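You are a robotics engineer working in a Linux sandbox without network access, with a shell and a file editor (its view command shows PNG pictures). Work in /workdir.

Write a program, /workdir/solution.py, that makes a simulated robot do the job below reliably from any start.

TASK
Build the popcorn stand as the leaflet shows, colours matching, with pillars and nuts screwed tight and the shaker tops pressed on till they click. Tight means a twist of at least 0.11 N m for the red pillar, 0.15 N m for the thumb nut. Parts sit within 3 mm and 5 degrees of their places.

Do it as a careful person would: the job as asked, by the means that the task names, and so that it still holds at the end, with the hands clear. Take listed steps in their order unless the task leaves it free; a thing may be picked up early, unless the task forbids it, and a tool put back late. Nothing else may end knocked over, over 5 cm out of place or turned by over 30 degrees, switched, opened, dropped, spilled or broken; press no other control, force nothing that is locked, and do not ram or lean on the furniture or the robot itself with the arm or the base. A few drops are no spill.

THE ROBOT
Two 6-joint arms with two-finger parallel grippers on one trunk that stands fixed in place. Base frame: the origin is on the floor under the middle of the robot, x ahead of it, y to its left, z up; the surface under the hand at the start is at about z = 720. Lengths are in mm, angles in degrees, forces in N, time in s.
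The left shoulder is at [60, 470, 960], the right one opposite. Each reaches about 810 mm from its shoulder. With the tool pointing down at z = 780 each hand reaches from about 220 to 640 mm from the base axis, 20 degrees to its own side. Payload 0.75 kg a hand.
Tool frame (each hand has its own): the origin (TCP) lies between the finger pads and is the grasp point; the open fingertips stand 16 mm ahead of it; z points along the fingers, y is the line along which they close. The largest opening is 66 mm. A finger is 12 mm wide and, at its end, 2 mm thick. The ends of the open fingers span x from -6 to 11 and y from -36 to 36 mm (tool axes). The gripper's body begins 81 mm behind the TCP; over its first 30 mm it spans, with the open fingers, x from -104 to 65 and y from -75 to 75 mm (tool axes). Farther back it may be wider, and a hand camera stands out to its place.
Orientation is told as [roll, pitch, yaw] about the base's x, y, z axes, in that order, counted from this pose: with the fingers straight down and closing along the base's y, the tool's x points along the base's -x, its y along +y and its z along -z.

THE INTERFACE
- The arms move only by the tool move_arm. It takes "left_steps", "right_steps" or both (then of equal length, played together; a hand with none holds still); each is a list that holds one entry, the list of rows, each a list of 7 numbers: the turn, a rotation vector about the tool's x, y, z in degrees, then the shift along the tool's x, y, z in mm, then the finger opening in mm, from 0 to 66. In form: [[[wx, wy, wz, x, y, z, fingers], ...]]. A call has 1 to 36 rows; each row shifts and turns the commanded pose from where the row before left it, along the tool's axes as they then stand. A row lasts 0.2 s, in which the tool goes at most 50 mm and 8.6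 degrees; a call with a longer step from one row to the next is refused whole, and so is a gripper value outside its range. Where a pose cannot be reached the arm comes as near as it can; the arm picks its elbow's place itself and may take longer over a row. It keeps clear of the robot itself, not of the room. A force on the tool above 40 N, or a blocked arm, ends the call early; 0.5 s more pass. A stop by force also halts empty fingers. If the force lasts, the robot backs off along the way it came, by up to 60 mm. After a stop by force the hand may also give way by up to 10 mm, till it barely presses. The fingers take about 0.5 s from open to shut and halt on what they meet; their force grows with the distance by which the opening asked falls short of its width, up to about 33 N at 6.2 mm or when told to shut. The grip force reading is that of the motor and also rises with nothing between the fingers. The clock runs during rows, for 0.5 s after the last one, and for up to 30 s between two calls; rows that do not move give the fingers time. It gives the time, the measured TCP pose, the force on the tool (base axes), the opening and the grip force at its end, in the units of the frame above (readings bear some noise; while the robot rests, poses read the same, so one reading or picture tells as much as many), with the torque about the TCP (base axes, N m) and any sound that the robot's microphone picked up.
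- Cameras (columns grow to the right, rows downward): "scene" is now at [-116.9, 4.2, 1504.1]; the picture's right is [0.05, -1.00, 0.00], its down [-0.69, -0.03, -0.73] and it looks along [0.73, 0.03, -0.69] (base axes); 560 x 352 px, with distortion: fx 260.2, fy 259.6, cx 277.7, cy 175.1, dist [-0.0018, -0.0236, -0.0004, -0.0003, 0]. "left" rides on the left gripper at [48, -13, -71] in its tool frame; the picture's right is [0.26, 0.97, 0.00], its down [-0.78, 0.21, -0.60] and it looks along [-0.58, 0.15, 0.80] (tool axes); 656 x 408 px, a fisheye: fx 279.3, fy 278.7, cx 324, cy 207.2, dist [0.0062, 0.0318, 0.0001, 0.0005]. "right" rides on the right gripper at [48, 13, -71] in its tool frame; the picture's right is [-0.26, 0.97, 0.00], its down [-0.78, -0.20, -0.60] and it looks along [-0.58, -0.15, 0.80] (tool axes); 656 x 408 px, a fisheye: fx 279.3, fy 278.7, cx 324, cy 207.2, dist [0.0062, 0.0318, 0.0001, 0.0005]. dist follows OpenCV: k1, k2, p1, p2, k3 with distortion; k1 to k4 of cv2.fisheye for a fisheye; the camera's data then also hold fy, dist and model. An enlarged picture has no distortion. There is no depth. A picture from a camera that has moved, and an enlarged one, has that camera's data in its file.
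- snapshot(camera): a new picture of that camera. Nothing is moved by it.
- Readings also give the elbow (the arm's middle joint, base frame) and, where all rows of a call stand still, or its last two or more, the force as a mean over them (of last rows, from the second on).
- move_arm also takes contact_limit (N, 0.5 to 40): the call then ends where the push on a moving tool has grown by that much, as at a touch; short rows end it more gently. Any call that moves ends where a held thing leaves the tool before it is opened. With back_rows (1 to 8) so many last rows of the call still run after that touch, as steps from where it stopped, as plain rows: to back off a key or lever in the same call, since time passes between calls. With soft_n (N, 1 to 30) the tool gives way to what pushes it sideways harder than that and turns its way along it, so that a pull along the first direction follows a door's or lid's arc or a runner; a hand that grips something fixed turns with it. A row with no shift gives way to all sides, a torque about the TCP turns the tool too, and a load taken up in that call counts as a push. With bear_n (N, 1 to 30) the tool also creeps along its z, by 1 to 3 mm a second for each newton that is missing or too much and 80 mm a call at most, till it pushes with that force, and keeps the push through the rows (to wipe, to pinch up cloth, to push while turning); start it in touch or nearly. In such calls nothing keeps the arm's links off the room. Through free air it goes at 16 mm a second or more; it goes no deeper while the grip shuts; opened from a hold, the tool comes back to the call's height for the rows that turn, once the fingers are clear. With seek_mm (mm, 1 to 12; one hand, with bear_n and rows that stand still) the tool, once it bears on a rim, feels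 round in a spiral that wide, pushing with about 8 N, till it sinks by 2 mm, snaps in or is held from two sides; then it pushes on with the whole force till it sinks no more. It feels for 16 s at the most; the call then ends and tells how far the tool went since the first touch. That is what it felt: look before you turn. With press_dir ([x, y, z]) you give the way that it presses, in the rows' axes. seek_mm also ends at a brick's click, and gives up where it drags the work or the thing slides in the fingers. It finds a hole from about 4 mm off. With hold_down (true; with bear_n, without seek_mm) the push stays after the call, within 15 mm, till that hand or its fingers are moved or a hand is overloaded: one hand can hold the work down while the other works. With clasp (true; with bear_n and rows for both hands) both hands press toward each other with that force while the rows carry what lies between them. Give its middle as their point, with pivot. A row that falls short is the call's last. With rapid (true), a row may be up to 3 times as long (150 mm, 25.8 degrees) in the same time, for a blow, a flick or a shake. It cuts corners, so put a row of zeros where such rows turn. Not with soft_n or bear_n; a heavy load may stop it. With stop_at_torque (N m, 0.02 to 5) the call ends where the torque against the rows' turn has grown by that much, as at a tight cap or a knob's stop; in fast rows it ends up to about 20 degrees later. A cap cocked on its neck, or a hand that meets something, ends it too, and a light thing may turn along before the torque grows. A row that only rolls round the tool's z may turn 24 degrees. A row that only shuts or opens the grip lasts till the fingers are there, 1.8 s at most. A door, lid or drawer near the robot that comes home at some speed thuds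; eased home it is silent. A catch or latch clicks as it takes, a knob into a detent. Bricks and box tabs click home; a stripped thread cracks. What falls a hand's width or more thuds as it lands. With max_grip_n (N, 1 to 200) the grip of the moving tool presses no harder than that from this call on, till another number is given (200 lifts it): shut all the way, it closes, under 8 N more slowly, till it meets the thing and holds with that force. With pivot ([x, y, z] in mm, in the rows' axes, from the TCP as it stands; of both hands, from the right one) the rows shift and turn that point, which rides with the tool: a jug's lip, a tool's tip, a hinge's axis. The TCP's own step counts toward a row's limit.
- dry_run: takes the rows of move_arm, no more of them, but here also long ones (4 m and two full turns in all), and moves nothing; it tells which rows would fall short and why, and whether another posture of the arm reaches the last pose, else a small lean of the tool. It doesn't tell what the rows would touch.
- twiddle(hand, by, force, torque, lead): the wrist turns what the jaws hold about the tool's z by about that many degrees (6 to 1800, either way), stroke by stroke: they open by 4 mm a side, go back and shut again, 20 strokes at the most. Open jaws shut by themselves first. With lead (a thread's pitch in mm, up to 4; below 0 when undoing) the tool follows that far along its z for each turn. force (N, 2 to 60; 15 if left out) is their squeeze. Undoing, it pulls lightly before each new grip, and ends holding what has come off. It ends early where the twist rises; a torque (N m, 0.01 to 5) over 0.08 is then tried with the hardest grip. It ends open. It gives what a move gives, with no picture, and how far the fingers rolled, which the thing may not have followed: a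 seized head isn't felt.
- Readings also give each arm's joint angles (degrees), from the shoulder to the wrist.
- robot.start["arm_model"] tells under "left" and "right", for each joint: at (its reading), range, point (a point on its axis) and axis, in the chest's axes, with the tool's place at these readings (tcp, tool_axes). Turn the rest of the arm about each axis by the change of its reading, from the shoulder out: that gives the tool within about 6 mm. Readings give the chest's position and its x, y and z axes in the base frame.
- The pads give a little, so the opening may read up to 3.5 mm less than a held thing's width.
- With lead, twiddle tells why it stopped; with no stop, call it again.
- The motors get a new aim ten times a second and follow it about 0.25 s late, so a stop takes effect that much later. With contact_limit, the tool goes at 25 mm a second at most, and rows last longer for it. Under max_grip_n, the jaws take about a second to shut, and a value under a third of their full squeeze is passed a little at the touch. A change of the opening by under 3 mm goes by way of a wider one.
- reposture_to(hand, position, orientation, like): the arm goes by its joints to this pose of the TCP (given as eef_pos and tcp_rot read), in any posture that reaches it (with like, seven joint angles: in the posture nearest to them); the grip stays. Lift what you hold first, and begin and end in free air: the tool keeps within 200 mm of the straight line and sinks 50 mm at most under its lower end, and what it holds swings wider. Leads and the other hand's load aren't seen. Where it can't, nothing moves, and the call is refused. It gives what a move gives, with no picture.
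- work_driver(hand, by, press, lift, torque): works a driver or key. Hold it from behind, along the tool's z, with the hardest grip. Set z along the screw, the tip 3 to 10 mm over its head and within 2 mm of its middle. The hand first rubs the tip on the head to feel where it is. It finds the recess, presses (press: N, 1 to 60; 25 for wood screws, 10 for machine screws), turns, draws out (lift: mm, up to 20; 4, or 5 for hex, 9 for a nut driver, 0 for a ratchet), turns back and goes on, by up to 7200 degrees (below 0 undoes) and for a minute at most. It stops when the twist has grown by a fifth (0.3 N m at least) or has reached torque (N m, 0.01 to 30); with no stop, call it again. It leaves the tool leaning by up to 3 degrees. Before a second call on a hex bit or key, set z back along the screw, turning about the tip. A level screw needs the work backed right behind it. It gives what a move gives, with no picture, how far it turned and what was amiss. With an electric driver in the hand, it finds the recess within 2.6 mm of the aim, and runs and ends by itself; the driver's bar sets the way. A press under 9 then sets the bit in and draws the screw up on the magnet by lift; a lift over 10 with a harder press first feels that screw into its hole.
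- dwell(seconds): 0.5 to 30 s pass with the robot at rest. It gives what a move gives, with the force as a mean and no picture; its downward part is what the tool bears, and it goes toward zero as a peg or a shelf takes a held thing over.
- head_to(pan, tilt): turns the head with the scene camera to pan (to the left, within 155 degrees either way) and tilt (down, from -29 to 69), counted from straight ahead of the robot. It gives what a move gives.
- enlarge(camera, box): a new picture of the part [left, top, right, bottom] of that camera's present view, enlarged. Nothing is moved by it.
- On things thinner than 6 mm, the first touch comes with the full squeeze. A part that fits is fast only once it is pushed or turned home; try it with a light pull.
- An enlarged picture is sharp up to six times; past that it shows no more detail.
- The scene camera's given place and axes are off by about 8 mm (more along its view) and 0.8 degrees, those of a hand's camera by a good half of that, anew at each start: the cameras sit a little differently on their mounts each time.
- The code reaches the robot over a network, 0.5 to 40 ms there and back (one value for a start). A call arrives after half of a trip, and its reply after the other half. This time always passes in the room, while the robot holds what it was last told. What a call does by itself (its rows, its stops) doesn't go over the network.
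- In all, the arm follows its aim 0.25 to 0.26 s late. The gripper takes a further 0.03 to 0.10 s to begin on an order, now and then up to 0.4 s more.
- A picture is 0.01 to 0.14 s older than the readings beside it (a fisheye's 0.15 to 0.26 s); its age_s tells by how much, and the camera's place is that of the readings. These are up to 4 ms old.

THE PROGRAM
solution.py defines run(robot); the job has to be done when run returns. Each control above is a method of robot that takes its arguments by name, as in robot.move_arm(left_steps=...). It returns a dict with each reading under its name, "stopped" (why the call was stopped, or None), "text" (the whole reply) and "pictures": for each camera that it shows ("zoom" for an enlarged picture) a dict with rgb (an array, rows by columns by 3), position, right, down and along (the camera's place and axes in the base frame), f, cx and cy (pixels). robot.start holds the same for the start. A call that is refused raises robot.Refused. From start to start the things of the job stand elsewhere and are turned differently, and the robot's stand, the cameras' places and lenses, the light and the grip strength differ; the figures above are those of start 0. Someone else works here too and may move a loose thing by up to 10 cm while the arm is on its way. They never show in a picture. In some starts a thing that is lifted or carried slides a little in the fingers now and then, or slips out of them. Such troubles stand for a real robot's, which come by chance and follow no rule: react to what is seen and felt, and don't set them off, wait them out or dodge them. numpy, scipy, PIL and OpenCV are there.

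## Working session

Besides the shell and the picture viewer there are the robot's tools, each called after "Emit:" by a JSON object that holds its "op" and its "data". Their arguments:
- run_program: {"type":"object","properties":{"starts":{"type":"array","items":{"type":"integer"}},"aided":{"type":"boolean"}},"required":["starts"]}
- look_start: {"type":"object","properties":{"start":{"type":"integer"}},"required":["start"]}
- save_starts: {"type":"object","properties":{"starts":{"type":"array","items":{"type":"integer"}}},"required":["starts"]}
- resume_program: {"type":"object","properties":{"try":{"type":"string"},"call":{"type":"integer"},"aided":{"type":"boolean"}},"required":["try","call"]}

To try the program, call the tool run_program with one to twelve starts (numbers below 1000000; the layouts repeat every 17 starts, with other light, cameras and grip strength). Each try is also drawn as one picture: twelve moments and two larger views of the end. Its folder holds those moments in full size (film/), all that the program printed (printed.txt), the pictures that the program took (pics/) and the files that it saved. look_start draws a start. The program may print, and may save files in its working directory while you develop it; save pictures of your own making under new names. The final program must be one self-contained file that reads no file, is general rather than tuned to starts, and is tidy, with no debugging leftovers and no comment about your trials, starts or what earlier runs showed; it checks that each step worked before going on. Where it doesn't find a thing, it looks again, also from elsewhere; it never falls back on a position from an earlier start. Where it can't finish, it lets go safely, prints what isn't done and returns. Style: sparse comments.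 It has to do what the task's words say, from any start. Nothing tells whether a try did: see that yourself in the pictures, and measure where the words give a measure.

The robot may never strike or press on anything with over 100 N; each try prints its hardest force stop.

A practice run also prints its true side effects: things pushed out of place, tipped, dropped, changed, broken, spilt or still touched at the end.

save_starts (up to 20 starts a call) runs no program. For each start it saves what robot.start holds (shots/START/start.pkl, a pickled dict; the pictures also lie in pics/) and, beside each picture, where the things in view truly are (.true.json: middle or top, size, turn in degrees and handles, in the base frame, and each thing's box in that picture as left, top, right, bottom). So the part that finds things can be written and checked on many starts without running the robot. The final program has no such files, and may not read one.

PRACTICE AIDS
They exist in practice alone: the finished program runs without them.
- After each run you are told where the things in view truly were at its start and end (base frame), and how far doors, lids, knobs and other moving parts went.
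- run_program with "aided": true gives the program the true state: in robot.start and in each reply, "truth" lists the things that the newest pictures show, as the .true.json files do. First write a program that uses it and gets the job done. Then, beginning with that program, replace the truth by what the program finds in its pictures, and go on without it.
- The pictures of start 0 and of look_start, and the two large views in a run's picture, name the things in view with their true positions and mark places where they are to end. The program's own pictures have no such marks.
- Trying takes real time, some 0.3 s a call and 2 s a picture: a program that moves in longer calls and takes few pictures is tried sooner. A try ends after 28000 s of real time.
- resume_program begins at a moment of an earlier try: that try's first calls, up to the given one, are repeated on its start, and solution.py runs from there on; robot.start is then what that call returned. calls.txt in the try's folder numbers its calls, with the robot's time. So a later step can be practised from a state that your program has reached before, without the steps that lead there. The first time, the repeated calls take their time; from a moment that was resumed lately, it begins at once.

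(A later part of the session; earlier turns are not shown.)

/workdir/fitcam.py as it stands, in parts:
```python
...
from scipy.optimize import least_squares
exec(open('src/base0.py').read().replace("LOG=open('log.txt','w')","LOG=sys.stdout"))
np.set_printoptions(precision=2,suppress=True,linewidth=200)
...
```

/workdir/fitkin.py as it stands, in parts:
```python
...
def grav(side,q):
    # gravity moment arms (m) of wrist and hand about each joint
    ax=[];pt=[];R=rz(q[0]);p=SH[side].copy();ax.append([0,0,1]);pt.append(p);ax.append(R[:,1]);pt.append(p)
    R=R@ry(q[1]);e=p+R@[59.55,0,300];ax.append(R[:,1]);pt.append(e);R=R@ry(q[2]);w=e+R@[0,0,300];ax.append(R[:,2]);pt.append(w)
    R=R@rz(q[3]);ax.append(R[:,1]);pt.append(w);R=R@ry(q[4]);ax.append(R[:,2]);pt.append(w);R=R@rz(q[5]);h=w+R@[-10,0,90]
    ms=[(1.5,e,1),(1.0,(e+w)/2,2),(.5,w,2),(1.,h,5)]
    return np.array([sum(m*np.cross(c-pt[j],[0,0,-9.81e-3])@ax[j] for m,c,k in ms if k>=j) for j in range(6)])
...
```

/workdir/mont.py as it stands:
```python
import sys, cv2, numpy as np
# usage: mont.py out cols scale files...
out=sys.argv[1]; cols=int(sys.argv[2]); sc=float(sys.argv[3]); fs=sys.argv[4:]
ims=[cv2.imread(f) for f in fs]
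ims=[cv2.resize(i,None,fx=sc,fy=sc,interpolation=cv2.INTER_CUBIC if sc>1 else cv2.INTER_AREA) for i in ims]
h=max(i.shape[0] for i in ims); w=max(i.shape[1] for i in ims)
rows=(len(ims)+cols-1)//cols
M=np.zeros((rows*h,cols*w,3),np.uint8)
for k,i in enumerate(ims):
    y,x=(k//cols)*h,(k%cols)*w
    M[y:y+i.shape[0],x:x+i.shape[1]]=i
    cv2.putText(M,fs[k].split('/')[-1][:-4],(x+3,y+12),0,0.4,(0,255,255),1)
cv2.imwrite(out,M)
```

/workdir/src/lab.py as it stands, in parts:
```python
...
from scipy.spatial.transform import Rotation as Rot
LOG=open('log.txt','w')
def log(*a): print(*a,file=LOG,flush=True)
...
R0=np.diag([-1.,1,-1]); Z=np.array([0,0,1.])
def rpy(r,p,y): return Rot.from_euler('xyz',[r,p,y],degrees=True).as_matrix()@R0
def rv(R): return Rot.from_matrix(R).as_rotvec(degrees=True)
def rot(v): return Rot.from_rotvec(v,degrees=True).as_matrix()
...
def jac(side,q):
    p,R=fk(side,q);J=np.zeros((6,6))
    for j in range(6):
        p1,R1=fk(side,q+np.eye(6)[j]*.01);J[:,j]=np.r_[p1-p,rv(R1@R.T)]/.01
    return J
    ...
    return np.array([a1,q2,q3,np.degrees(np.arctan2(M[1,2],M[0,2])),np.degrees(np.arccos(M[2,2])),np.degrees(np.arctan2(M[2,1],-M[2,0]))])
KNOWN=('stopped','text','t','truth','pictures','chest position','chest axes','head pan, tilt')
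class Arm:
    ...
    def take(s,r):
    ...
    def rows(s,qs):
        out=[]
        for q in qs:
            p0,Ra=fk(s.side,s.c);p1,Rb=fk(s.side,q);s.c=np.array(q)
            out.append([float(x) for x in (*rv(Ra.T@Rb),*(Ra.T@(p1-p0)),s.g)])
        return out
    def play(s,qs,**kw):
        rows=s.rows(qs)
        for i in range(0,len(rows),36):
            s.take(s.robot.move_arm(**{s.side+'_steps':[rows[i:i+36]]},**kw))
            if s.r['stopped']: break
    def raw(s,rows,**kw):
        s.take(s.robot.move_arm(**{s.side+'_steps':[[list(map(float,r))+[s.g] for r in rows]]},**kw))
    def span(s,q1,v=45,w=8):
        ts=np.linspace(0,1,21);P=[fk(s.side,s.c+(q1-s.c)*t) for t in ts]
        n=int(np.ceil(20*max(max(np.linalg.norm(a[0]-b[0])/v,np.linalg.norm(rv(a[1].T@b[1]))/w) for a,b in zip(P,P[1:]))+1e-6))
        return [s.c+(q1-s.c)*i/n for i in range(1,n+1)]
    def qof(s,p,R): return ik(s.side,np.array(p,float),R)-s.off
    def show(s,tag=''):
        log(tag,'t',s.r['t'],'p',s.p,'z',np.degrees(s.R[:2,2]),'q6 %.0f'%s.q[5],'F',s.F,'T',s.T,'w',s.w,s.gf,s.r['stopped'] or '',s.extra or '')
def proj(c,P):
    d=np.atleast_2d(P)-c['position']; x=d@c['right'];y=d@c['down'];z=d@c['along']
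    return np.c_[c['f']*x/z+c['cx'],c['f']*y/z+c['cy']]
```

View /workdir/v/a.png

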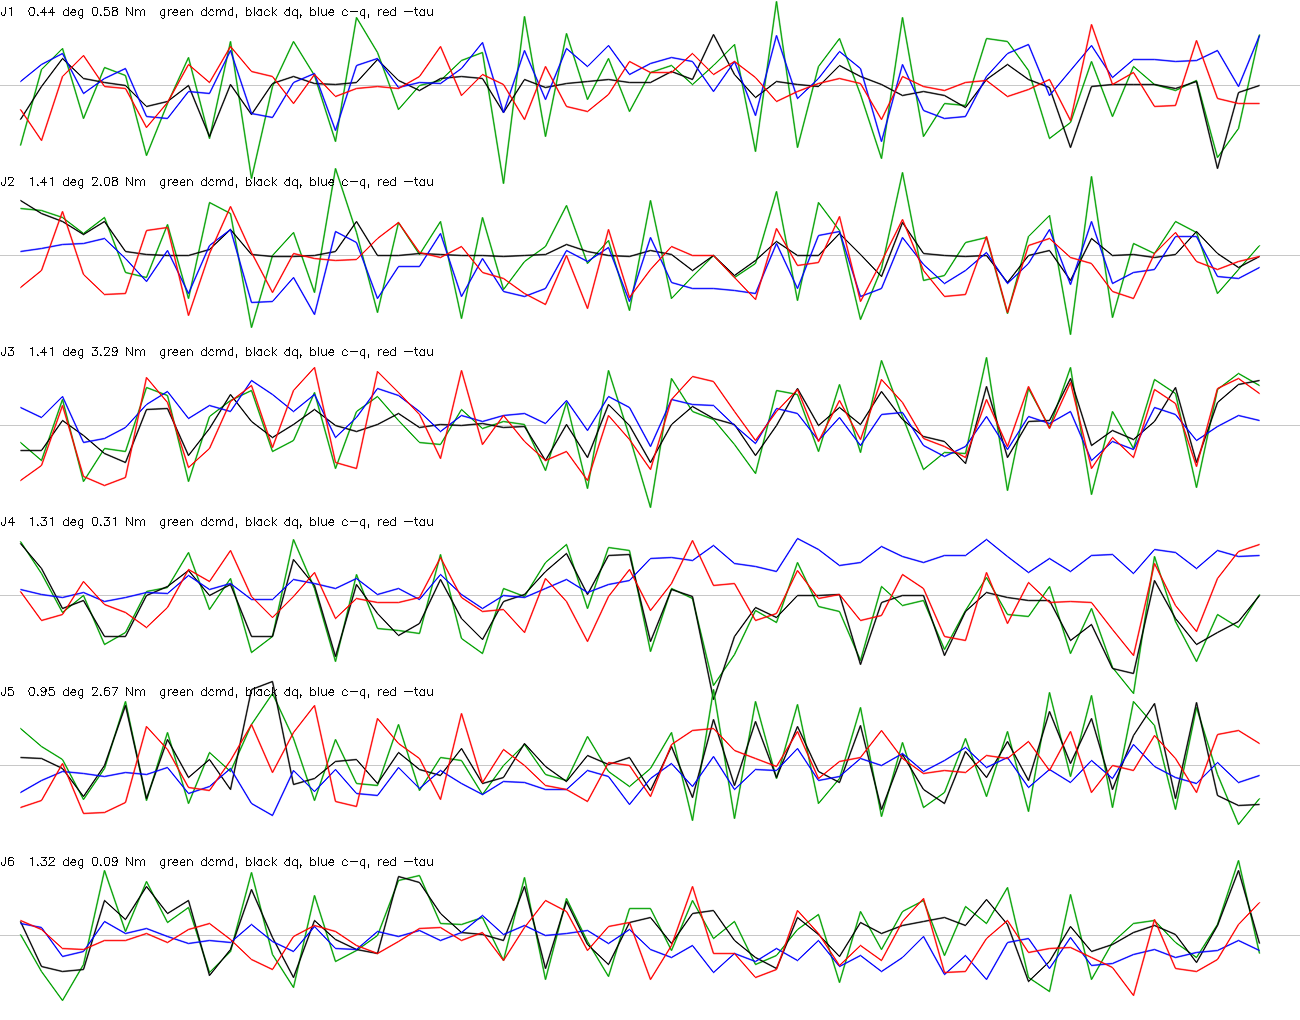

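```bash
cd /workdir; cat src/lab.py - > solution.py <<'E'
def run(robot):
    rng=np.random.default_rng(1);data=[]
    L=Arm(robot,'left');R=Arm(robot,'right')
    for A in(L,R): A.c=A.qof(A.p,R0)
    def both(ql,qr,tag):
        n=max(len(ql),len(qr));ql=ql+ql[-1:]*(n-len(ql));qr=qr+qr[-1:]*(n-len(qr))
        pre=[(A.q.copy(),A.c.copy()) for A in(L,R)]
        r=robot.move_arm(left_steps=[L.rows(ql)],right_steps=[R.rows(qr)])
        for A,p in zip((L,R),pre):
            A.take(r);data.append((tag,A.side,*p,A.c.copy(),A.q.copy(),A.F,A.T,r['t']))
        if L.extra: log(L.extra)
    db=np.array([.25,.8,.5,.25,.3,.25])
    for x,y,z,t in((420,170,880,0),(400,400,880,0),(560,380,880,0),(300,300,960,0),(620,330,900,35),(480,200,900,0),(450,250,900,25)):
        q0=[L.qof((x,y,z),rpy(0,-t,-20)),R.qof((x,-y,z),rpy(0,-t,20))]
        both(L.span(q0[0],v=30),R.span(q0[1],v=30),'far')
        for i in range(9):
            s=np.where(rng.random(6)<.5,1,-1);k=rng.uniform(2.5,4,6) if i%3<2 else rng.uniform(.5,2.5,6)
            n=[1,5,1][i%3]
            both(*[[A.c+db*k*s*(m+1)/n for m in range(n)] for A in(L,R)],['big','slow','small'][i%3])
            if i%4==0: both([L.c]*3,[R.c]*3,'hold')
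    pickle.dump(data,open('fr.pkl','wb'))
E
cat > t2.py <<'E'
import pickle,sys
exec(open('src/lab.py').read().replace("LOG=open('log.txt','w')","LOG=sys.stdout"))
from fitkin import grav
from scipy.optimize import least_squares
im=np.full((1040,1560,3),255,np.uint8);row=0
for D in sys.argv[1:]:
  for side in('left','right'):
    d=[x for x in pickle.load(open(D+'/fr.pkl','rb')) if x[1]==side]
    tag=np.array([x[0] for x in d]);q0,c0,c1,q1,F,T=[np.array([x[i] for x in d]) for i in range(2,8)]
    G=np.array([grav(side,q) for q in q1]);Ji=np.array([np.linalg.inv(jac(side,q))[:,:3] for q in q1])
    m=((tag=='big')|(tag=='slow'))[:,None]&(abs(q1-q0)>.1);s=np.sign(q1-q0)
    E=lambda x:c1+Ji@x[:3]+G*x[3:9]-q1
    r=least_squares(lambda x:np.r_[(E(x)-s*x[9:15])[m],x*.001],np.zeros(15));x=r.x;e=E(x)
    print(side,'p0',x[:3],'sag',x[3:9].round(3).tolist(),'db',x[9:],'res',[np.std((e-s*x[9:15])[m[:,j],j]).round(2).item() for j in range(6)],G.mean(0))
    for j in range(6):
        cv2.line(im,(j*260,130+260*row),(j*260+255,130+260*row),(200,200,200));cv2.line(im,(j*260+130,260*row),(j*260+130,260*row+255),(200,200,200))
        for i in range(len(d)):
            col={'far':(0,0,0),'big':(0,0,255),'slow':(255,0,0),'small':(0,160,0),'hold':(200,0,200)}[tag[i]]
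            cv2.circle(im,(int(j*260+130+np.clip(60*(q1-q0)[i,j],-125,125)),int(260*row+130-110*e[i,j])),2,col,-1)
    row+=1
cv2.imwrite('v/a.png',im)
E
```

```text
(no output)
```

Emit:
{"op": "run_program", "data": {"starts": [12,8], "aided": true}}

```text
start 12: the program crashed; ended at 68 s after 58 calls; force stops 0; side effects: none; picture: runs/009_start12/film.png
truly, at the start (base frame, mm): popcorn stand base middle [445.0, -16.0, 736.0], turned 94.0 degrees; tub rack middle [558.0, 295.0, 749.0], turned -90.0 degrees; popcorn sign middle [658.0, 295.0, 775.0], turned -90.0 degrees; blue striped popcorn tub middle [777.0, -424.0, 763.0], turned -16.0 degrees; salt shaker middle [310.0, -255.0, 753.0], turned -116.0 degrees; yellow striped popcorn tub middle [582.0, -223.0, 772.0], turned -117.0 degrees; cheese shaker middle [605.0, -351.0, 762.0], turned 120.0 degrees; red striped popcorn tub middle [741.0, -245.0, 745.0], turned -73.0 degrees; chilli shaker middle [480.0, -235.0, 762.0], turned 17.0 degrees; red pillar middle [479.0, 480.0, 751.0], turned -58.0 degrees; thumb nut middle [364.0, 230.0, 730.0], turned 168.0 degrees; red pillar middle [398.0, 464.0, 751.0], turned -27.0 degrees; thumb nut middle [457.0, 280.0, 739.0], turned 32.0 degrees; blue shaker top middle [396.0, -195.0, 733.0], turned 75.0 degrees; yellow shaker top middle [626.0, -110.0, 728.0], turned -12.0 degrees; red shaker top middle [297.0, -353.0, 728.0], turned -35.0 degrees
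truly, at the end (base frame, mm): popcorn stand base middle [445.0, -16.0, 736.0], turned 94.0 degrees; tub rack middle [558.0, 295.0, 749.0], turned -90.0 degrees; popcorn sign middle [658.0, 295.0, 775.0], turned -90.0 degrees; blue striped popcorn tub middle [777.0, -424.0, 763.0], turned -16.0 degrees; salt shaker middle [310.0, -255.0, 753.0], turned -116.0 degrees; yellow striped popcorn tub middle [582.0, -223.0, 772.0], turned -117.0 degrees; cheese shaker middle [605.0, -351.0, 762.0], turned 120.0 degrees; red striped popcorn tub middle [741.0, -245.0, 745.0], turned -73.0 degrees; chilli shaker middle [480.0, -235.0, 762.0], turned 17.0 degrees; red pillar middle [479.0, 480.0, 751.0], turned -58.0 degrees; thumb nut middle [364.0, 230.0, 730.0], turned 168.0 degrees; red pillar middle [398.0, 464.0, 751.0], turned -27.0 degrees; thumb nut middle [457.0, 280.0, 739.0], turned 32.0 degrees; blue shaker top middle [396.0, -195.0, 733.0], turned 75.0 degrees; yellow shaker top middle [626.0, -110.0, 728.0], turned -12.0 degrees; red shaker top middle [297.0, -353.0, 728.0], turned -35.0 degrees
Traceback (most recent call last):
  File "solution.py", line 82, in run
    both(*[[A.c+db*k*s*(m+1)/n for m in range(n)] for A in(L,R)],['big','slow','small'][i%3])
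    ~~~~^^^^^^^^^^^^^^^^^^^^^^^^^^^^^^^^^^^^^^^^^^^^^^^^^^^^^^^^^^^^^^^^^^^^^^^^^^^^^^^^^^^^^
  File "solution.py", line 71, in both
    r=robot.move_arm(left_steps=[L.rows(ql)],right_steps=[R.rows(qr)])
Refused: row 1 steps farther than a row can; nothing moved

start 8: the program crashed; ended at 66 s after 58 calls; force stops 0; side effects: none; picture: runs/009_start8/film.png
truly, at the start (base frame, mm): popcorn stand base middle [538.0, 1.0, 736.0], turned -90.0 degrees; tub rack middle [589.0, 304.0, 749.0], turned -92.0 degrees; popcorn sign middle [690.0, 301.0, 775.0], turned -92.0 degrees; blue striped popcorn tub middle [332.0, -351.0, 763.0], turned -106.0 degrees; salt shaker middle [671.0, -478.0, 753.0], turned -131.0 degrees; yellow striped popcorn tub middle [595.0, -339.0, 772.0], turned 16.0 degrees; cheese shaker middle [483.0, -231.0, 762.0], turned 42.0 degrees; red striped popcorn tub middle [446.0, -419.0, 772.0], turned -105.0 degrees; chilli shaker middle [327.0, 39.0, 753.0], turned 22.0 degrees; red pillar middle [456.0, 421.0, 760.0], turned -119.0 degrees; thumb nut middle [376.0, 249.0, 730.0], turned 2.0 degrees; red pillar middle [363.0, 379.0, 751.0], turned -36.0 degrees; thumb nut middle [371.0, -59.0, 730.0], turned -167.0 degrees; yellow shaker top middle [598.0, -203.0, 737.0], turned 37.0 degrees; red shaker top middle [297.0, -98.0, 728.0], turned -35.0 degrees; grey parts board middle [581.0, 305.0, 733.0], turned -92.0 degrees
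truly, at the end (base frame, mm): popcorn stand base middle [538.0, 1.0, 736.0], turned -90.0 degrees; tub rack middle [589.0, 304.0, 749.0], turned -92.0 degrees; popcorn sign middle [690.0, 301.0, 775.0], turned -92.0 degrees; blue striped popcorn tub middle [332.0, -351.0, 763.0], turned -106.0 degrees; salt shaker middle [671.0, -478.0, 753.0], turned -131.0 degrees; yellow striped popcorn tub middle [516.0, -289.0, 772.0], turned 21.0 degrees; cheese shaker middle [483.0, -231.0, 762.0], turned 42.0 degrees; red striped popcorn tub middle [446.0, -419.0, 772.0], turned -105.0 degrees; chilli shaker middle [327.0, 39.0, 753.0], turned 22.0 degrees; red pillar middle [456.0, 421.0, 760.0], turned -119.0 degrees; thumb nut middle [376.0, 249.0, 730.0], turned 2.0 degrees; red pillar middle [363.0, 379.0, 751.0], turned -36.0 degrees; thumb nut middle [371.0, -59.0, 730.0], turned -167.0 degrees; blue shaker top middle [675.0, -395.0, 737.0], turned -40.0 degrees; yellow shaker top middle [598.0, -203.0, 737.0], turned 37.0 degrees; red shaker top middle [297.0, -98.0, 728.0], turned -35.0 degrees
Traceback (most recent call last):
  File "solution.py", line 82, in run
    both(*[[A.c+db*k*s*(m+1)/n for m in range(n)] for A in(L,R)],['big','slow','small'][i%3])
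    ~~~~^^^^^^^^^^^^^^^^^^^^^^^^^^^^^^^^^^^^^^^^^^^^^^^^^^^^^^^^^^^^^^^^^^^^^^^^^^^^^^^^^^^^^
  File "solution.py", line 71, in both
    r=robot.move_arm(left_steps=[L.rows(ql)],right_steps=[R.rows(qr)])
Refused: row 1 steps farther than a row can; nothing moved
```

```bash
cd /workdir; cat runs/009*/log.txt; python3 t2.py runs/009*
```

```text
Traceback (most recent call last):
  File "/workdir/t2.py", line 8, in <module>
    d=[x for x in pickle.load(open(D+'/fr.pkl','rb')) if x[1]==side]
                              ~~~~^^^^^^^^^^^^^^^^^^
FileNotFoundError: [Errno 2] No such file or directory: 'runs/009_start12/fr.pkl'
```

View /workdir/v/a.png

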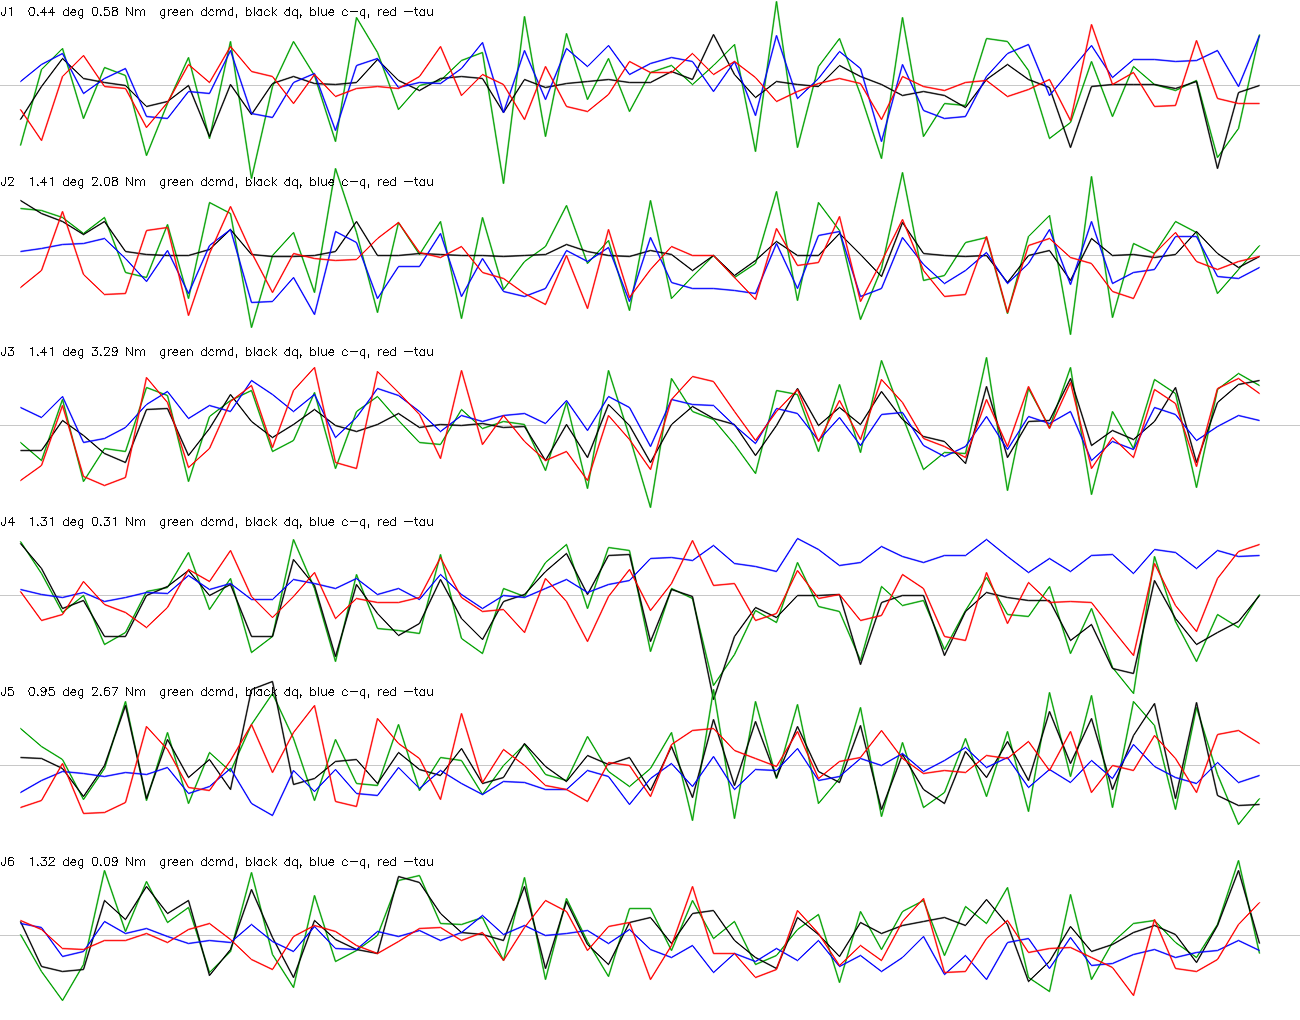

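```bash
cd /workdir; sed -i 's/k=rng.uniform(2.5,4,6) if/k=rng.uniform(2.2,3.1,6) if/' solution.py
```

```text
(no output)
```

Emit:
{"op": "run_program", "data": {"starts": [12], "aided": true}}

```text
start 12: the program ran to its end; ended at 106 s after 91 calls; force stops 0; side effects: none; picture: runs/010_start12/film.png
truly, at the start (base frame, mm): popcorn stand base middle [445.0, -16.0, 736.0], turned 94.0 degrees; tub rack middle [558.0, 295.0, 749.0], turned -90.0 degrees; popcorn sign middle [658.0, 295.0, 775.0], turned -90.0 degrees; blue striped popcorn tub middle [777.0, -424.0, 763.0], turned -16.0 degrees; salt shaker middle [310.0, -255.0, 753.0], turned -116.0 degrees; yellow striped popcorn tub middle [582.0, -223.0, 772.0], turned -117.0 degrees; cheese shaker middle [605.0, -351.0, 762.0], turned 120.0 degrees; red striped popcorn tub middle [741.0, -245.0, 745.0], turned -73.0 degrees; chilli shaker middle [480.0, -235.0, 762.0], turned 17.0 degrees; red pillar middle [479.0, 480.0, 751.0], turned -58.0 degrees; thumb nut middle [364.0, 230.0, 730.0], turned 168.0 degrees; red pillar middle [398.0, 464.0, 751.0], turned -27.0 degrees; thumb nut middle [457.0, 280.0, 739.0], turned 32.0 degrees; blue shaker top middle [396.0, -195.0, 733.0], turned 75.0 degrees; yellow shaker top middle [626.0, -110.0, 728.0], turned -12.0 degrees; red shaker top middle [297.0, -353.0, 728.0], turned -35.0 degrees
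truly, at the end (base frame, mm): popcorn stand base middle [445.0, -16.0, 736.0], turned 94.0 degrees; tub rack middle [558.0, 295.0, 749.0], turned -90.0 degrees; popcorn sign middle [658.0, 295.0, 775.0], turned -90.0 degrees; blue striped popcorn tub middle [777.0, -424.0, 763.0], turned -16.0 degrees; salt shaker middle [310.0, -255.0, 753.0], turned -116.0 degrees; yellow striped popcorn tub middle [582.0, -223.0, 772.0], turned -117.0 degrees; cheese shaker middle [605.0, -351.0, 762.0], turned 120.0 degrees; red striped popcorn tub middle [741.0, -245.0, 745.0], turned -73.0 degrees; chilli shaker middle [480.0, -235.0, 762.0], turned 17.0 degrees; red pillar middle [479.0, 480.0, 751.0], turned -58.0 degrees; thumb nut middle [364.0, 230.0, 730.0], turned 168.0 degrees; red pillar middle [398.0, 464.0, 751.0], turned -27.0 degrees; thumb nut middle [457.0, 280.0, 739.0], turned 32.0 degrees; blue shaker top middle [396.0, -195.0, 733.0], turned 75.0 degrees; yellow shaker top middle [626.0, -110.0, 728.0], turned -12.0 degrees; red shaker top middle [297.0, -353.0, 728.0], turned -35.0 degrees
```

```bash
cd /workdir; cat runs/010*/log.txt; sed -i 's/np.full((1040/np.full((520/' t2.py; python3 t2.py runs/010*
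```

```text
left p0 [ 1.4  -0.17  6.59] sag [-0.0, 0.077, 0.062, -0.2, 0.477, 12.643] db [0.14 0.74 0.38 0.14 0.15 0.07] res [0.14, 0.34, 0.28, 0.23, 0.18, 0.27] [ 0.   11.48  5.54 -0.    0.19 -0.  ]
right p0 [ 1.82 -1.34  6.13] sag [-0.0, 0.088, 0.05, -0.158, 0.123, -38.245] db [0.19 0.74 0.38 0.07 0.13 0.07] res [0.12, 0.16, 0.24, 0.23, 0.19, 0.27] [ 0.   11.49  5.53  0.01  0.19  0.  ]
```

View /workdir/v/a.png

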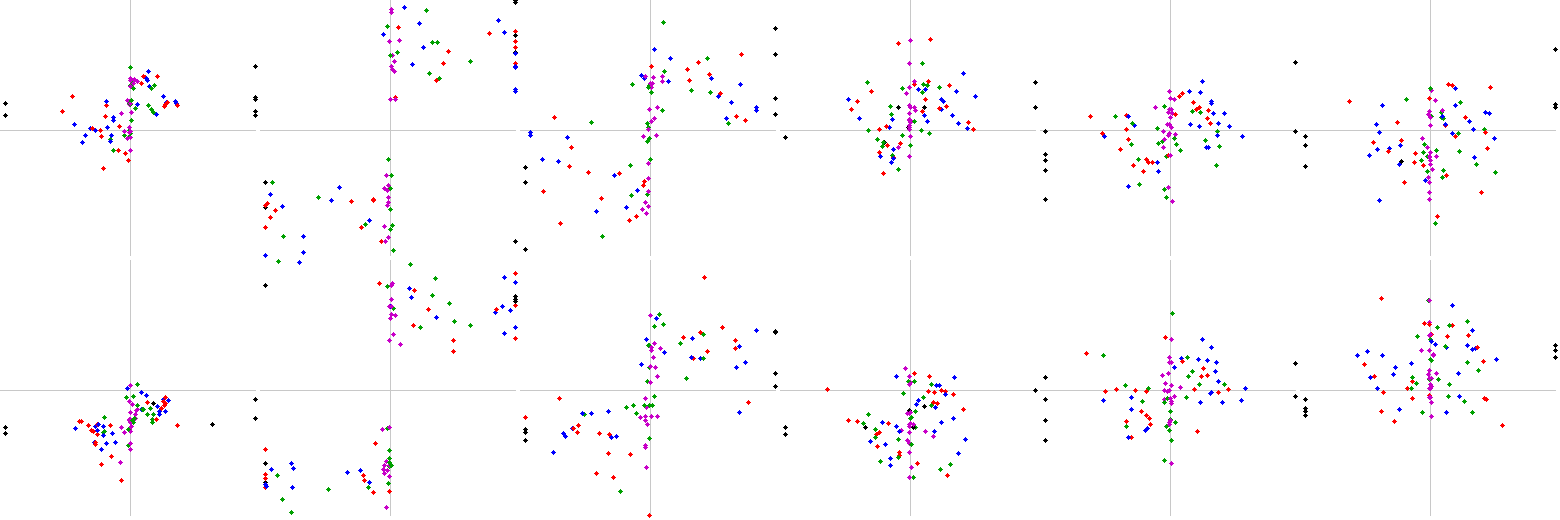

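```bash
cd /workdir
cat >> src/lab.py <<'E'
DB=np.array([.17,.72,.38,.12,.14,.07])
class Fine(Arm):
    u=np.zeros(6)
    def drive(s,qs,**kw):
        q0=s.q.copy(); s.c=q0+s.u
        s.play(qs,**kw)
        d=s.q-q0; u=np.clip(s.c-s.q,-DB,DB)
        s.u=np.where(abs(d)>.15,np.sign(d)*DB,u)
    def to(s,p,R,v=45,g=None,**kw):
        if g is not None: s.g=g
        q=s.qof(p,R); s.c=s.q+s.u; s.drive(s.span(q+DB*np.clip((q-s.q)/.1,-1,1),v),**kw); s.show('to')
    def line(s,p,R,v=10,g=None,**kw):
        if g is not None: s.g=g
        n=int(np.linalg.norm(p-s.p)/v)+1; w=rv(R@s.R.T)
        qs=[s.q]+[s.qof(s.p+(p-s.p)*t,rot(w*t)@s.R) for t in np.arange(1,n+1)/n]
        s.drive([b+DB*np.clip((b-a)*n/.1,-1,1) for a,b in zip(qs,qs[1:])],**kw); s.show('line')
    def settle(s,p,R,tip=0,tol=.4,ztol=1.,n=8):
        for i in range(n):
            e=np.r_[p+R[:,2]*tip-s.p-s.R[:,2]*tip,rv(R@s.R.T)]
            log('  settle',e,s.u)
            if np.hypot(*e[:2])<tol and abs(e[2])<ztol and np.linalg.norm(e[3:])<1: return
            J=jac(s.side,s.q+s.off); J[:3]+=np.cross(np.radians(J[3:].T),s.R[:,2]*tip).T
            W=np.array([1/tol,1/tol,1/ztol,1,1,1]);best=None
            for m in range(8):
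                js=[j for j in range(3) if m>>j&1]+[3,4,5]
                d=np.zeros(6);d[js]=np.linalg.lstsq(J[:,js]*W[:,None],e*W,rcond=None)[0]
                cost=np.sum(((J@d-e)*W)**2)+.3*len(js)
                if best is None or cost<best[0]: best=(cost,d)
            d=best[1]; mv=abs(d)>.03
            s.drive([s.q+np.where(mv,d*.9+np.sign(d)*DB,s.u*.8)])
    def grip(s,g,**kw):
        s.g=g; s.raw([[0]*6]*2,**kw); s.show('grip')
    def pic(s): return s.robot.snapshot(camera=s.side)['pictures'][s.side]
    def zoom(s,box=(174,0,474,300)): return s.robot.enlarge(camera=s.side,box=list(box))['pictures']['zoom']
    def call(s,name,**kw):
        s.take(getattr(s.robot,name)(**kw)); s.show(name)
def truth(A,*names):
    log('  truth',[(t['name'],t['centre'],t['yaw'],t['tilt']) for t in A.r['truth'] if any(n in t['name'] for n in names)])
def szoom(robot,P,h=48):
    c=robot.snapshot(camera='scene')['pictures']['scene'];u,v=proj(c,P)[0]
    return robot.enlarge(camera='scene',box=[int(u-h),int(v-h*.625),int(u+h),int(v+h*.625)])['pictures']['zoom']
V=lambda *a:np.array(a,float)
def arms(robot): return Fine(robot,'left',[-.86,.3,-.36,2.06,-.2,0]),Fine(robot,'right',[1.44,.25,.05,-3.72,-.5,-.8])
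E
cat src/lab.py - > solution.py <<'E'
def run(robot):
    L,R=arms(robot);D=[]
    R.to(V(250,-430,1080),R0);robot.head_to(pan=0,tilt=45)
    L.to(V(398,464,830),R0);D.append((L.q,L.pic(),L.zoom()))
    L.line(V(398,464,790),R0);L.settle(V(398,464,790),R0);D.append((L.q,L.pic(),L.zoom()))
    L.line(V(398,464,757),R0);L.settle(V(398,464,757),R0)
    L.grip(0);D.append((L.q,L.pic(),L.zoom()));truth(L,'pillar')
    L.line(V(398,464,860),R0,v=25);truth(L,'pillar')
    Rr=rpy(0,0,-45);S=V(416.1,101.2,0)
    L.to(S+850*Z,Rr);D.append((L.q,L.pic(),L.zoom()))
    L.line(S+810*Z,Rr);L.settle(S+810*Z,Rr,37);D.append((L.q,L.pic(),L.zoom()));truth(L,'pillar','base')
    L.line(S+792*Z,Rr,v=4);L.settle(S+792*Z,Rr,37);D.append((L.q,L.pic(),L.zoom()));truth(L,'pillar','base')
    pickle.dump(D,open('d.pkl','wb'))
    for z in(789,786,783,780):
        L.line(S+z*Z,Rr,v=2);truth(L,'pillar','base')
    L.raw([[0]*6]*10,bear_n=5,seek_mm=4);L.show('seek');truth(L,'pillar','base');L.zoom()
    for i in range(3):
        L.call('twiddle',hand='left',by=720,force=20,torque=.2,lead=1);truth(L,'pillar','base');L.zoom()
    szoom(robot,S+760*Z)
E
```

```text
(no output)
```

Emit:
{"op": "run_program", "data": {"starts": [12], "aided": true}}

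```text
start 12: the program ran to its end; ended at 253 s after 62 calls; force stops 0; side effects: none; picture: runs/011_start12/film.png
truly, at the start (base frame, mm): popcorn stand base middle [445.0, -16.0, 736.0], turned 94.0 degrees; tub rack middle [558.0, 295.0, 749.0], turned -90.0 degrees; popcorn sign middle [658.0, 295.0, 775.0], turned -90.0 degrees; blue striped popcorn tub middle [777.0, -424.0, 763.0], turned -16.0 degrees; salt shaker middle [310.0, -255.0, 753.0], turned -116.0 degrees; yellow striped popcorn tub middle [582.0, -223.0, 772.0], turned -117.0 degrees; cheese shaker middle [605.0, -351.0, 762.0], turned 120.0 degrees; red striped popcorn tub middle [741.0, -245.0, 745.0], turned -73.0 degrees; chilli shaker middle [480.0, -235.0, 762.0], turned 17.0 degrees; red pillar middle [479.0, 480.0, 751.0], turned -58.0 degrees; thumb nut middle [364.0, 230.0, 730.0], turned 168.0 degrees; red pillar middle [398.0, 464.0, 751.0], turned -27.0 degrees; thumb nut middle [457.0, 280.0, 739.0], turned 32.0 degrees; blue shaker top middle [396.0, -195.0, 733.0], turned 75.0 degrees; yellow shaker top middle [626.0, -110.0, 728.0], turned -12.0 degrees; red shaker top middle [297.0, -353.0, 728.0], turned -35.0 degrees
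truly, at the end (base frame, mm): popcorn stand base middle [443.0, -9.0, 736.0], turned 96.0 degrees; tub rack middle [558.0, 295.0, 749.0], turned -90.0 degrees; popcorn sign middle [658.0, 295.0, 775.0], turned -90.0 degrees; blue striped popcorn tub middle [777.0, -424.0, 763.0], turned -16.0 degrees; salt shaker middle [310.0, -255.0, 753.0], turned -116.0 degrees; yellow striped popcorn tub middle [582.0, -223.0, 772.0], turned -117.0 degrees; cheese shaker middle [605.0, -351.0, 762.0], turned 120.0 degrees; red striped popcorn tub middle [741.0, -245.0, 745.0], turned -73.0 degrees; chilli shaker middle [480.0, -235.0, 762.0], turned 17.0 degrees; red pillar middle [479.0, 480.0, 751.0], turned -58.0 degrees; thumb nut middle [364.0, 230.0, 730.0], turned 168.0 degrees; red pillar middle [409.0, 107.0, 773.0], turned 11.0 degrees; thumb nut middle [457.0, 280.0, 739.0], turned 32.0 degrees; blue shaker top middle [396.0, -195.0, 733.0], turned 75.0 degrees; yellow shaker top middle [626.0, -110.0, 728.0], turned -12.0 degrees; red shaker top middle [297.0, -353.0, 728.0], turned -35.0 degrees
```

```bash
cd /workdir; D=$(ls -d runs/* | tail -1); cat $D/log.txt; python3 mont.py v/a.png 4 0.6 $(ls $D/pics/*zoom.png | sed -n '1,3p;5,8p;11p')
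```

```text
to t 2.5 p [ 247.68 -431.34 1082.18] z [0.38 0.55] q6 12 F [5.6 0.8 3.1] T [-0.08 -0.15  0.  ] w 66.0 0.1  
to t 6.1 p [394.31 459.72 829.27] z [-0.35 -0.88] q6 -0 F [ 7.8 -0.9 -2.2] T [ 0.03  0.15 -0.04] w 66.0 0.1  
line t 7.6 p [397.94 464.47 788.12] z [-0.32 -0.23] q6 -1 F [-0.1 -0.9  1.8] T [-0.01  0.16  0.06] w 66.0 0.1  
  settle [ 0.06 -0.47  1.88  0.23 -0.32 -0.11] [ 0.17  0.72  0.38  0.12 -0.14 -0.07]
  settle [ 0.44 -0.73  1.8   0.22 -0.42 -0.13] [ 0.1  -0.72  0.3  -0.12  0.14  0.07]
  settle [-0.   -1.11 -0.28  0.22 -0.25 -0.21] [ 0.02 -0.72  0.24 -0.12  0.14  0.07]
  settle [-0.8   0.76 -0.26  0.66 -0.04  0.4 ] [ 0.07 -0.59  0.21 -0.12 -0.14  0.07]
  settle [ 0.98  0.92 -0.48  0.71 -0.54  0.15] [ 0.05 -0.43  0.16  0.12  0.14 -0.07]
  settle [-0.3  -0.65 -0.68  0.27 -0.21 -0.22] [ 0.04 -0.33  0.16  0.12 -0.14 -0.07]
  settle [-0.62 -0.72 -0.69  0.27 -0.09 -0.32] [ 0.02 -0.25  0.38 -0.12 -0.14  0.07]
  settle [-1.65  0.91 -0.75  0.72  0.21  0.3 ] [ 0.02 -0.19  0.38 -0.12 -0.14  0.07]
line t 15.1 p [396.46 463.18 756.93] z [0.04 0.06] q6 -1 F [ 0.5 -0.3  2.9] T [-0.06  0.17  0.04] w 66.0 0.1  
  settle [ 1.54  0.82  0.07 -0.06  0.04  0.15] [-0.17  0.72  0.38  0.12 -0.14 -0.07]
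  settle [ 1.09  0.78  0.29 -0.08  0.14  0.21] [-0.13  0.53  0.33  0.12 -0.14 -0.07]
  settle [ 0.54 -0.88  0.1  -0.49  0.27  0.03] [-0.14  0.44  0.28  0.12 -0.14 -0.07]
  settle [-0.87  0.73  0.05 -0.06  0.55  0.15] [-0.1   0.31  0.33 -0.12 -0.14  0.07]
  settle [-0.68 -1.02 -0.7  -0.47  0.26 -0.41] [-0.13  0.29 -0.38  0.12  0.14 -0.07]
  settle [-0.49  0.29 -0.51 -0.11  0.13  0.15] [-0.1   0.72 -0.24 -0.12  0.08  0.07]
  settle [-0.48  0.33 -0.51 -0.08  0.13  0.32] [-0.09  0.58 -0.2   0.12  0.14  0.07]
  settle [-0.4   0.33 -0.43 -0.08  0.12  0.12] [-0.07  0.45 -0.17  0.12  0.14 -0.07]
grip t 22.4 p [398.69 465.11 757.47] z [0.16 0.39] q6 -2 F [-1.3  0.3  2.3] T [ 0.03 -0.1   0.06] w 23.6 32.3  
  truth [('red pillar', [479.0, 480.0, 751.0], -58.0, 0), ('red pillar', [398.0, 465.0, 751.0], -27.0, 0)]
line t 24.1 p [396.56 464.73 858.58] z [-0.27 -0.1 ] q6 -1 F [-1.5  0.5 -6. ] T [-0.03 -0.18  0.1 ] w 23.6 31.9  
  truth [('red pillar', [479.0, 480.0, 751.0], -58.0, 0), ('red pillar', [396.0, 465.0, 852.0], -27.0, 1)]
to t 26.6 p [409.76 102.46 843.85] z [0.   1.16] q6 -1 F [-6.4  8.4 -0.2] T [-0.16 -0.11  0.05] w 23.6 32.1  
line t 28.1 p [418.86 102.22 810.59] z [-0.09  0.  ] q6 -1 F [ 1.4 -0.7  2.5] T [ 0.14  0.09 -0.04] w 23.6 32.4  
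  settle [-2.7  -1.02 -0.59 -0.   -0.09 -0.4 ] [ 0.17  0.72  0.38 -0.12 -0.14  0.01]
  settle [ 0.89 -2.07  1.54 -0.56 -0.55 -0.22] [-0.17  0.43  0.38  0.12  0.14  0.07]
  settle [ 0.15  1.33  0.94  0.03 -0.25 -0.2 ] [-0.02 -0.72  0.38 -0.12 -0.14  0.07]
  settle [ 0.21 -0.54  0.73 -0.43 -0.29  0.36] [-0.02 -0.72  0.35  0.12  0.14  0.07]
  settle [-0.37  0.41  0.45 -0.19 -0.14 -0.2 ] [-0.01 -0.72  0.27 -0.11 -0.14 -0.07]
  settle [ 0.    0.78  0.29 -0.1  -0.23 -0.13] [-0.01 -0.56  0.22  0.06  0.14  0.07]
  settle [-0.01  0.78  0.11 -0.09 -0.23  0.21] [-0.02 -0.43  0.17  0.12  0.14  0.07]
  settle [-0.31 -0.65 -0.04 -0.42 -0.2   0.26] [-0.03 -0.35  0.18  0.12  0.14 -0.07]
  truth [('popcorn stand base', [445.0, -16.0, 736.0], 94.0, 0), ('red pillar', [479.0, 480.0, 751.0], -58.0, 0), ('red pillar', [417.0, 99.0, 803.0], -72.0, 1)]
line t 35.8 p [416.66  99.56 794.2 ] z [ 0.02 -0.19] q6 -1 F [ 1.4 -1.6  2.6] T [0.08 0.12 0.01] w 23.6 32.5  
  settle [-0.57  1.76 -2.2   0.19  0.02  0.06] [ 0.07  0.72  0.38  0.12 -0.14  0.07]
  settle [-0.23  1.25 -0.48  0.18  0.02  0.06] [ 0.05  0.52  0.38  0.12 -0.14 -0.07]
  settle [ 0.12 -0.26  0.58 -0.12  0.04  0.08] [ 0.05  0.4   0.38  0.12  0.14 -0.07]
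  truth [('popcorn stand base', [445.0, -16.0, 736.0], 94.0, 0), ('red pillar', [479.0, 480.0, 751.0], -58.0, 0), ('red pillar', [417.0, 101.0, 785.0], -73.0, 0)]
line t 38.4 p [416.01 101.52 790.39] z [0.08 0.14] q6 -1 F [ 0.5 -0.6  2.3] T [ 0.08  0.14 -0.02] w 23.6 32.1  
  truth [('popcorn stand base', [445.0, -16.0, 736.0], 94.0, 0), ('red pillar', [479.0, 480.0, 751.0], -58.0, 0), ('red pillar', [417.0, 101.0, 783.0], -72.0, 0)]
line t 39.5 p [415.54 101.81 784.96] z [-0.21  0.14] q6 -1 F [-2.6  2.4  3. ] T [ 0.2   0.11 -0.07] w 23.6 31.2  
  truth [('popcorn stand base', [445.0, -16.0, 736.0], 94.0, 0), ('red pillar', [479.0, 480.0, 751.0], -58.0, 0), ('red pillar', [416.0, 101.0, 778.0], -73.0, 1)]
line t 40.5 p [415.61 101.63 783.85] z [-0.18  0.11] q6 -1 F [-2.   1.4  3.2] T [ 0.27  0.17 -0.02] w 23.6 32.2  
  truth [('popcorn stand base', [445.0, -16.0, 736.0], 94.0, 0), ('red pillar', [479.0, 480.0, 751.0], -58.0, 0), ('red pillar', [416.0, 101.0, 777.0], -73.0, 1)]
line t 41.4 p [416.06 101.88 781.77] z [-0.12  0.07] q6 -1 F [-0.9  0.2 12.3] T [ 0.2   0.23 -0.02] w 23.6 32.1  
  truth [('popcorn stand base', [446.0, -16.0, 736.0], 94.0, 0), ('red pillar', [479.0, 480.0, 751.0], -58.0, 0), ('red pillar', [416.0, 101.0, 775.0], -72.0, 0)]
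seek t 57.4 p [407.79 108.88 780.59] z [ 1.46 -1.5 ] q6 -2 F [ 2.5 -0.8  5.9] T [-0.21 -0.23  0.  ] w 23.6 31.6  {'the left tool went since the first touch': [-7.8, 6.9, -1.2]}
  truth [('popcorn stand base', [442.0, -9.0, 736.0], 96.0, 0), ('red pillar', [479.0, 480.0, 751.0], -58.0, 0), ('red pillar', [409.0, 108.0, 775.0], -71.0, 0)]
twiddle t 127.5 p [408.04 106.43 761.74] z [-0.07 -0.12] q6 173 F [ 0.7 -2.4  2.3] T [ 0.16  0.12 -0.03] w 66.0 0.0  {'fingers rolled': 257.0, 'strokes': 5}
  truth [('popcorn stand base', [441.0, -7.0, 736.0], 96.0, 0), ('red pillar', [479.0, 480.0, 751.0], -58.0, 0), ('red pillar', [406.0, 109.0, 774.0], 55.0, 0)]
twiddle t 180.0 p [410.59 108.39 764.41] z [0.15 0.62] q6 150 F [ 4.  -2.8 -0.3] T [0.1  0.1  0.01] w 23.6 18.8 the arm has no room for the strokes {'fingers rolled': 143.0, 'strokes': 5}
  truth [('popcorn stand base', [443.0, -7.0, 736.0], 96.0, 0), ('red pillar', [479.0, 480.0, 751.0], -58.0, 0), ('red pillar', [409.0, 109.0, 774.0], -90.0, 0)]
twiddle t 252.4 p [409.64 106.12 760.61] z [0.33 0.77] q6 148 F [-2.1  2.2  1.3] T [-0.03 -0.04  0.01] w 66.0 0.0  {'fingers rolled': 256.0, 'strokes': 4}
  truth [('popcorn stand base', [443.0, -9.0, 736.0], 96.0, 0), ('red pillar', [479.0, 480.0, 751.0], -58.0, 0), ('red pillar', [409.0, 107.0, 773.0], 11.0, 0)]
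```

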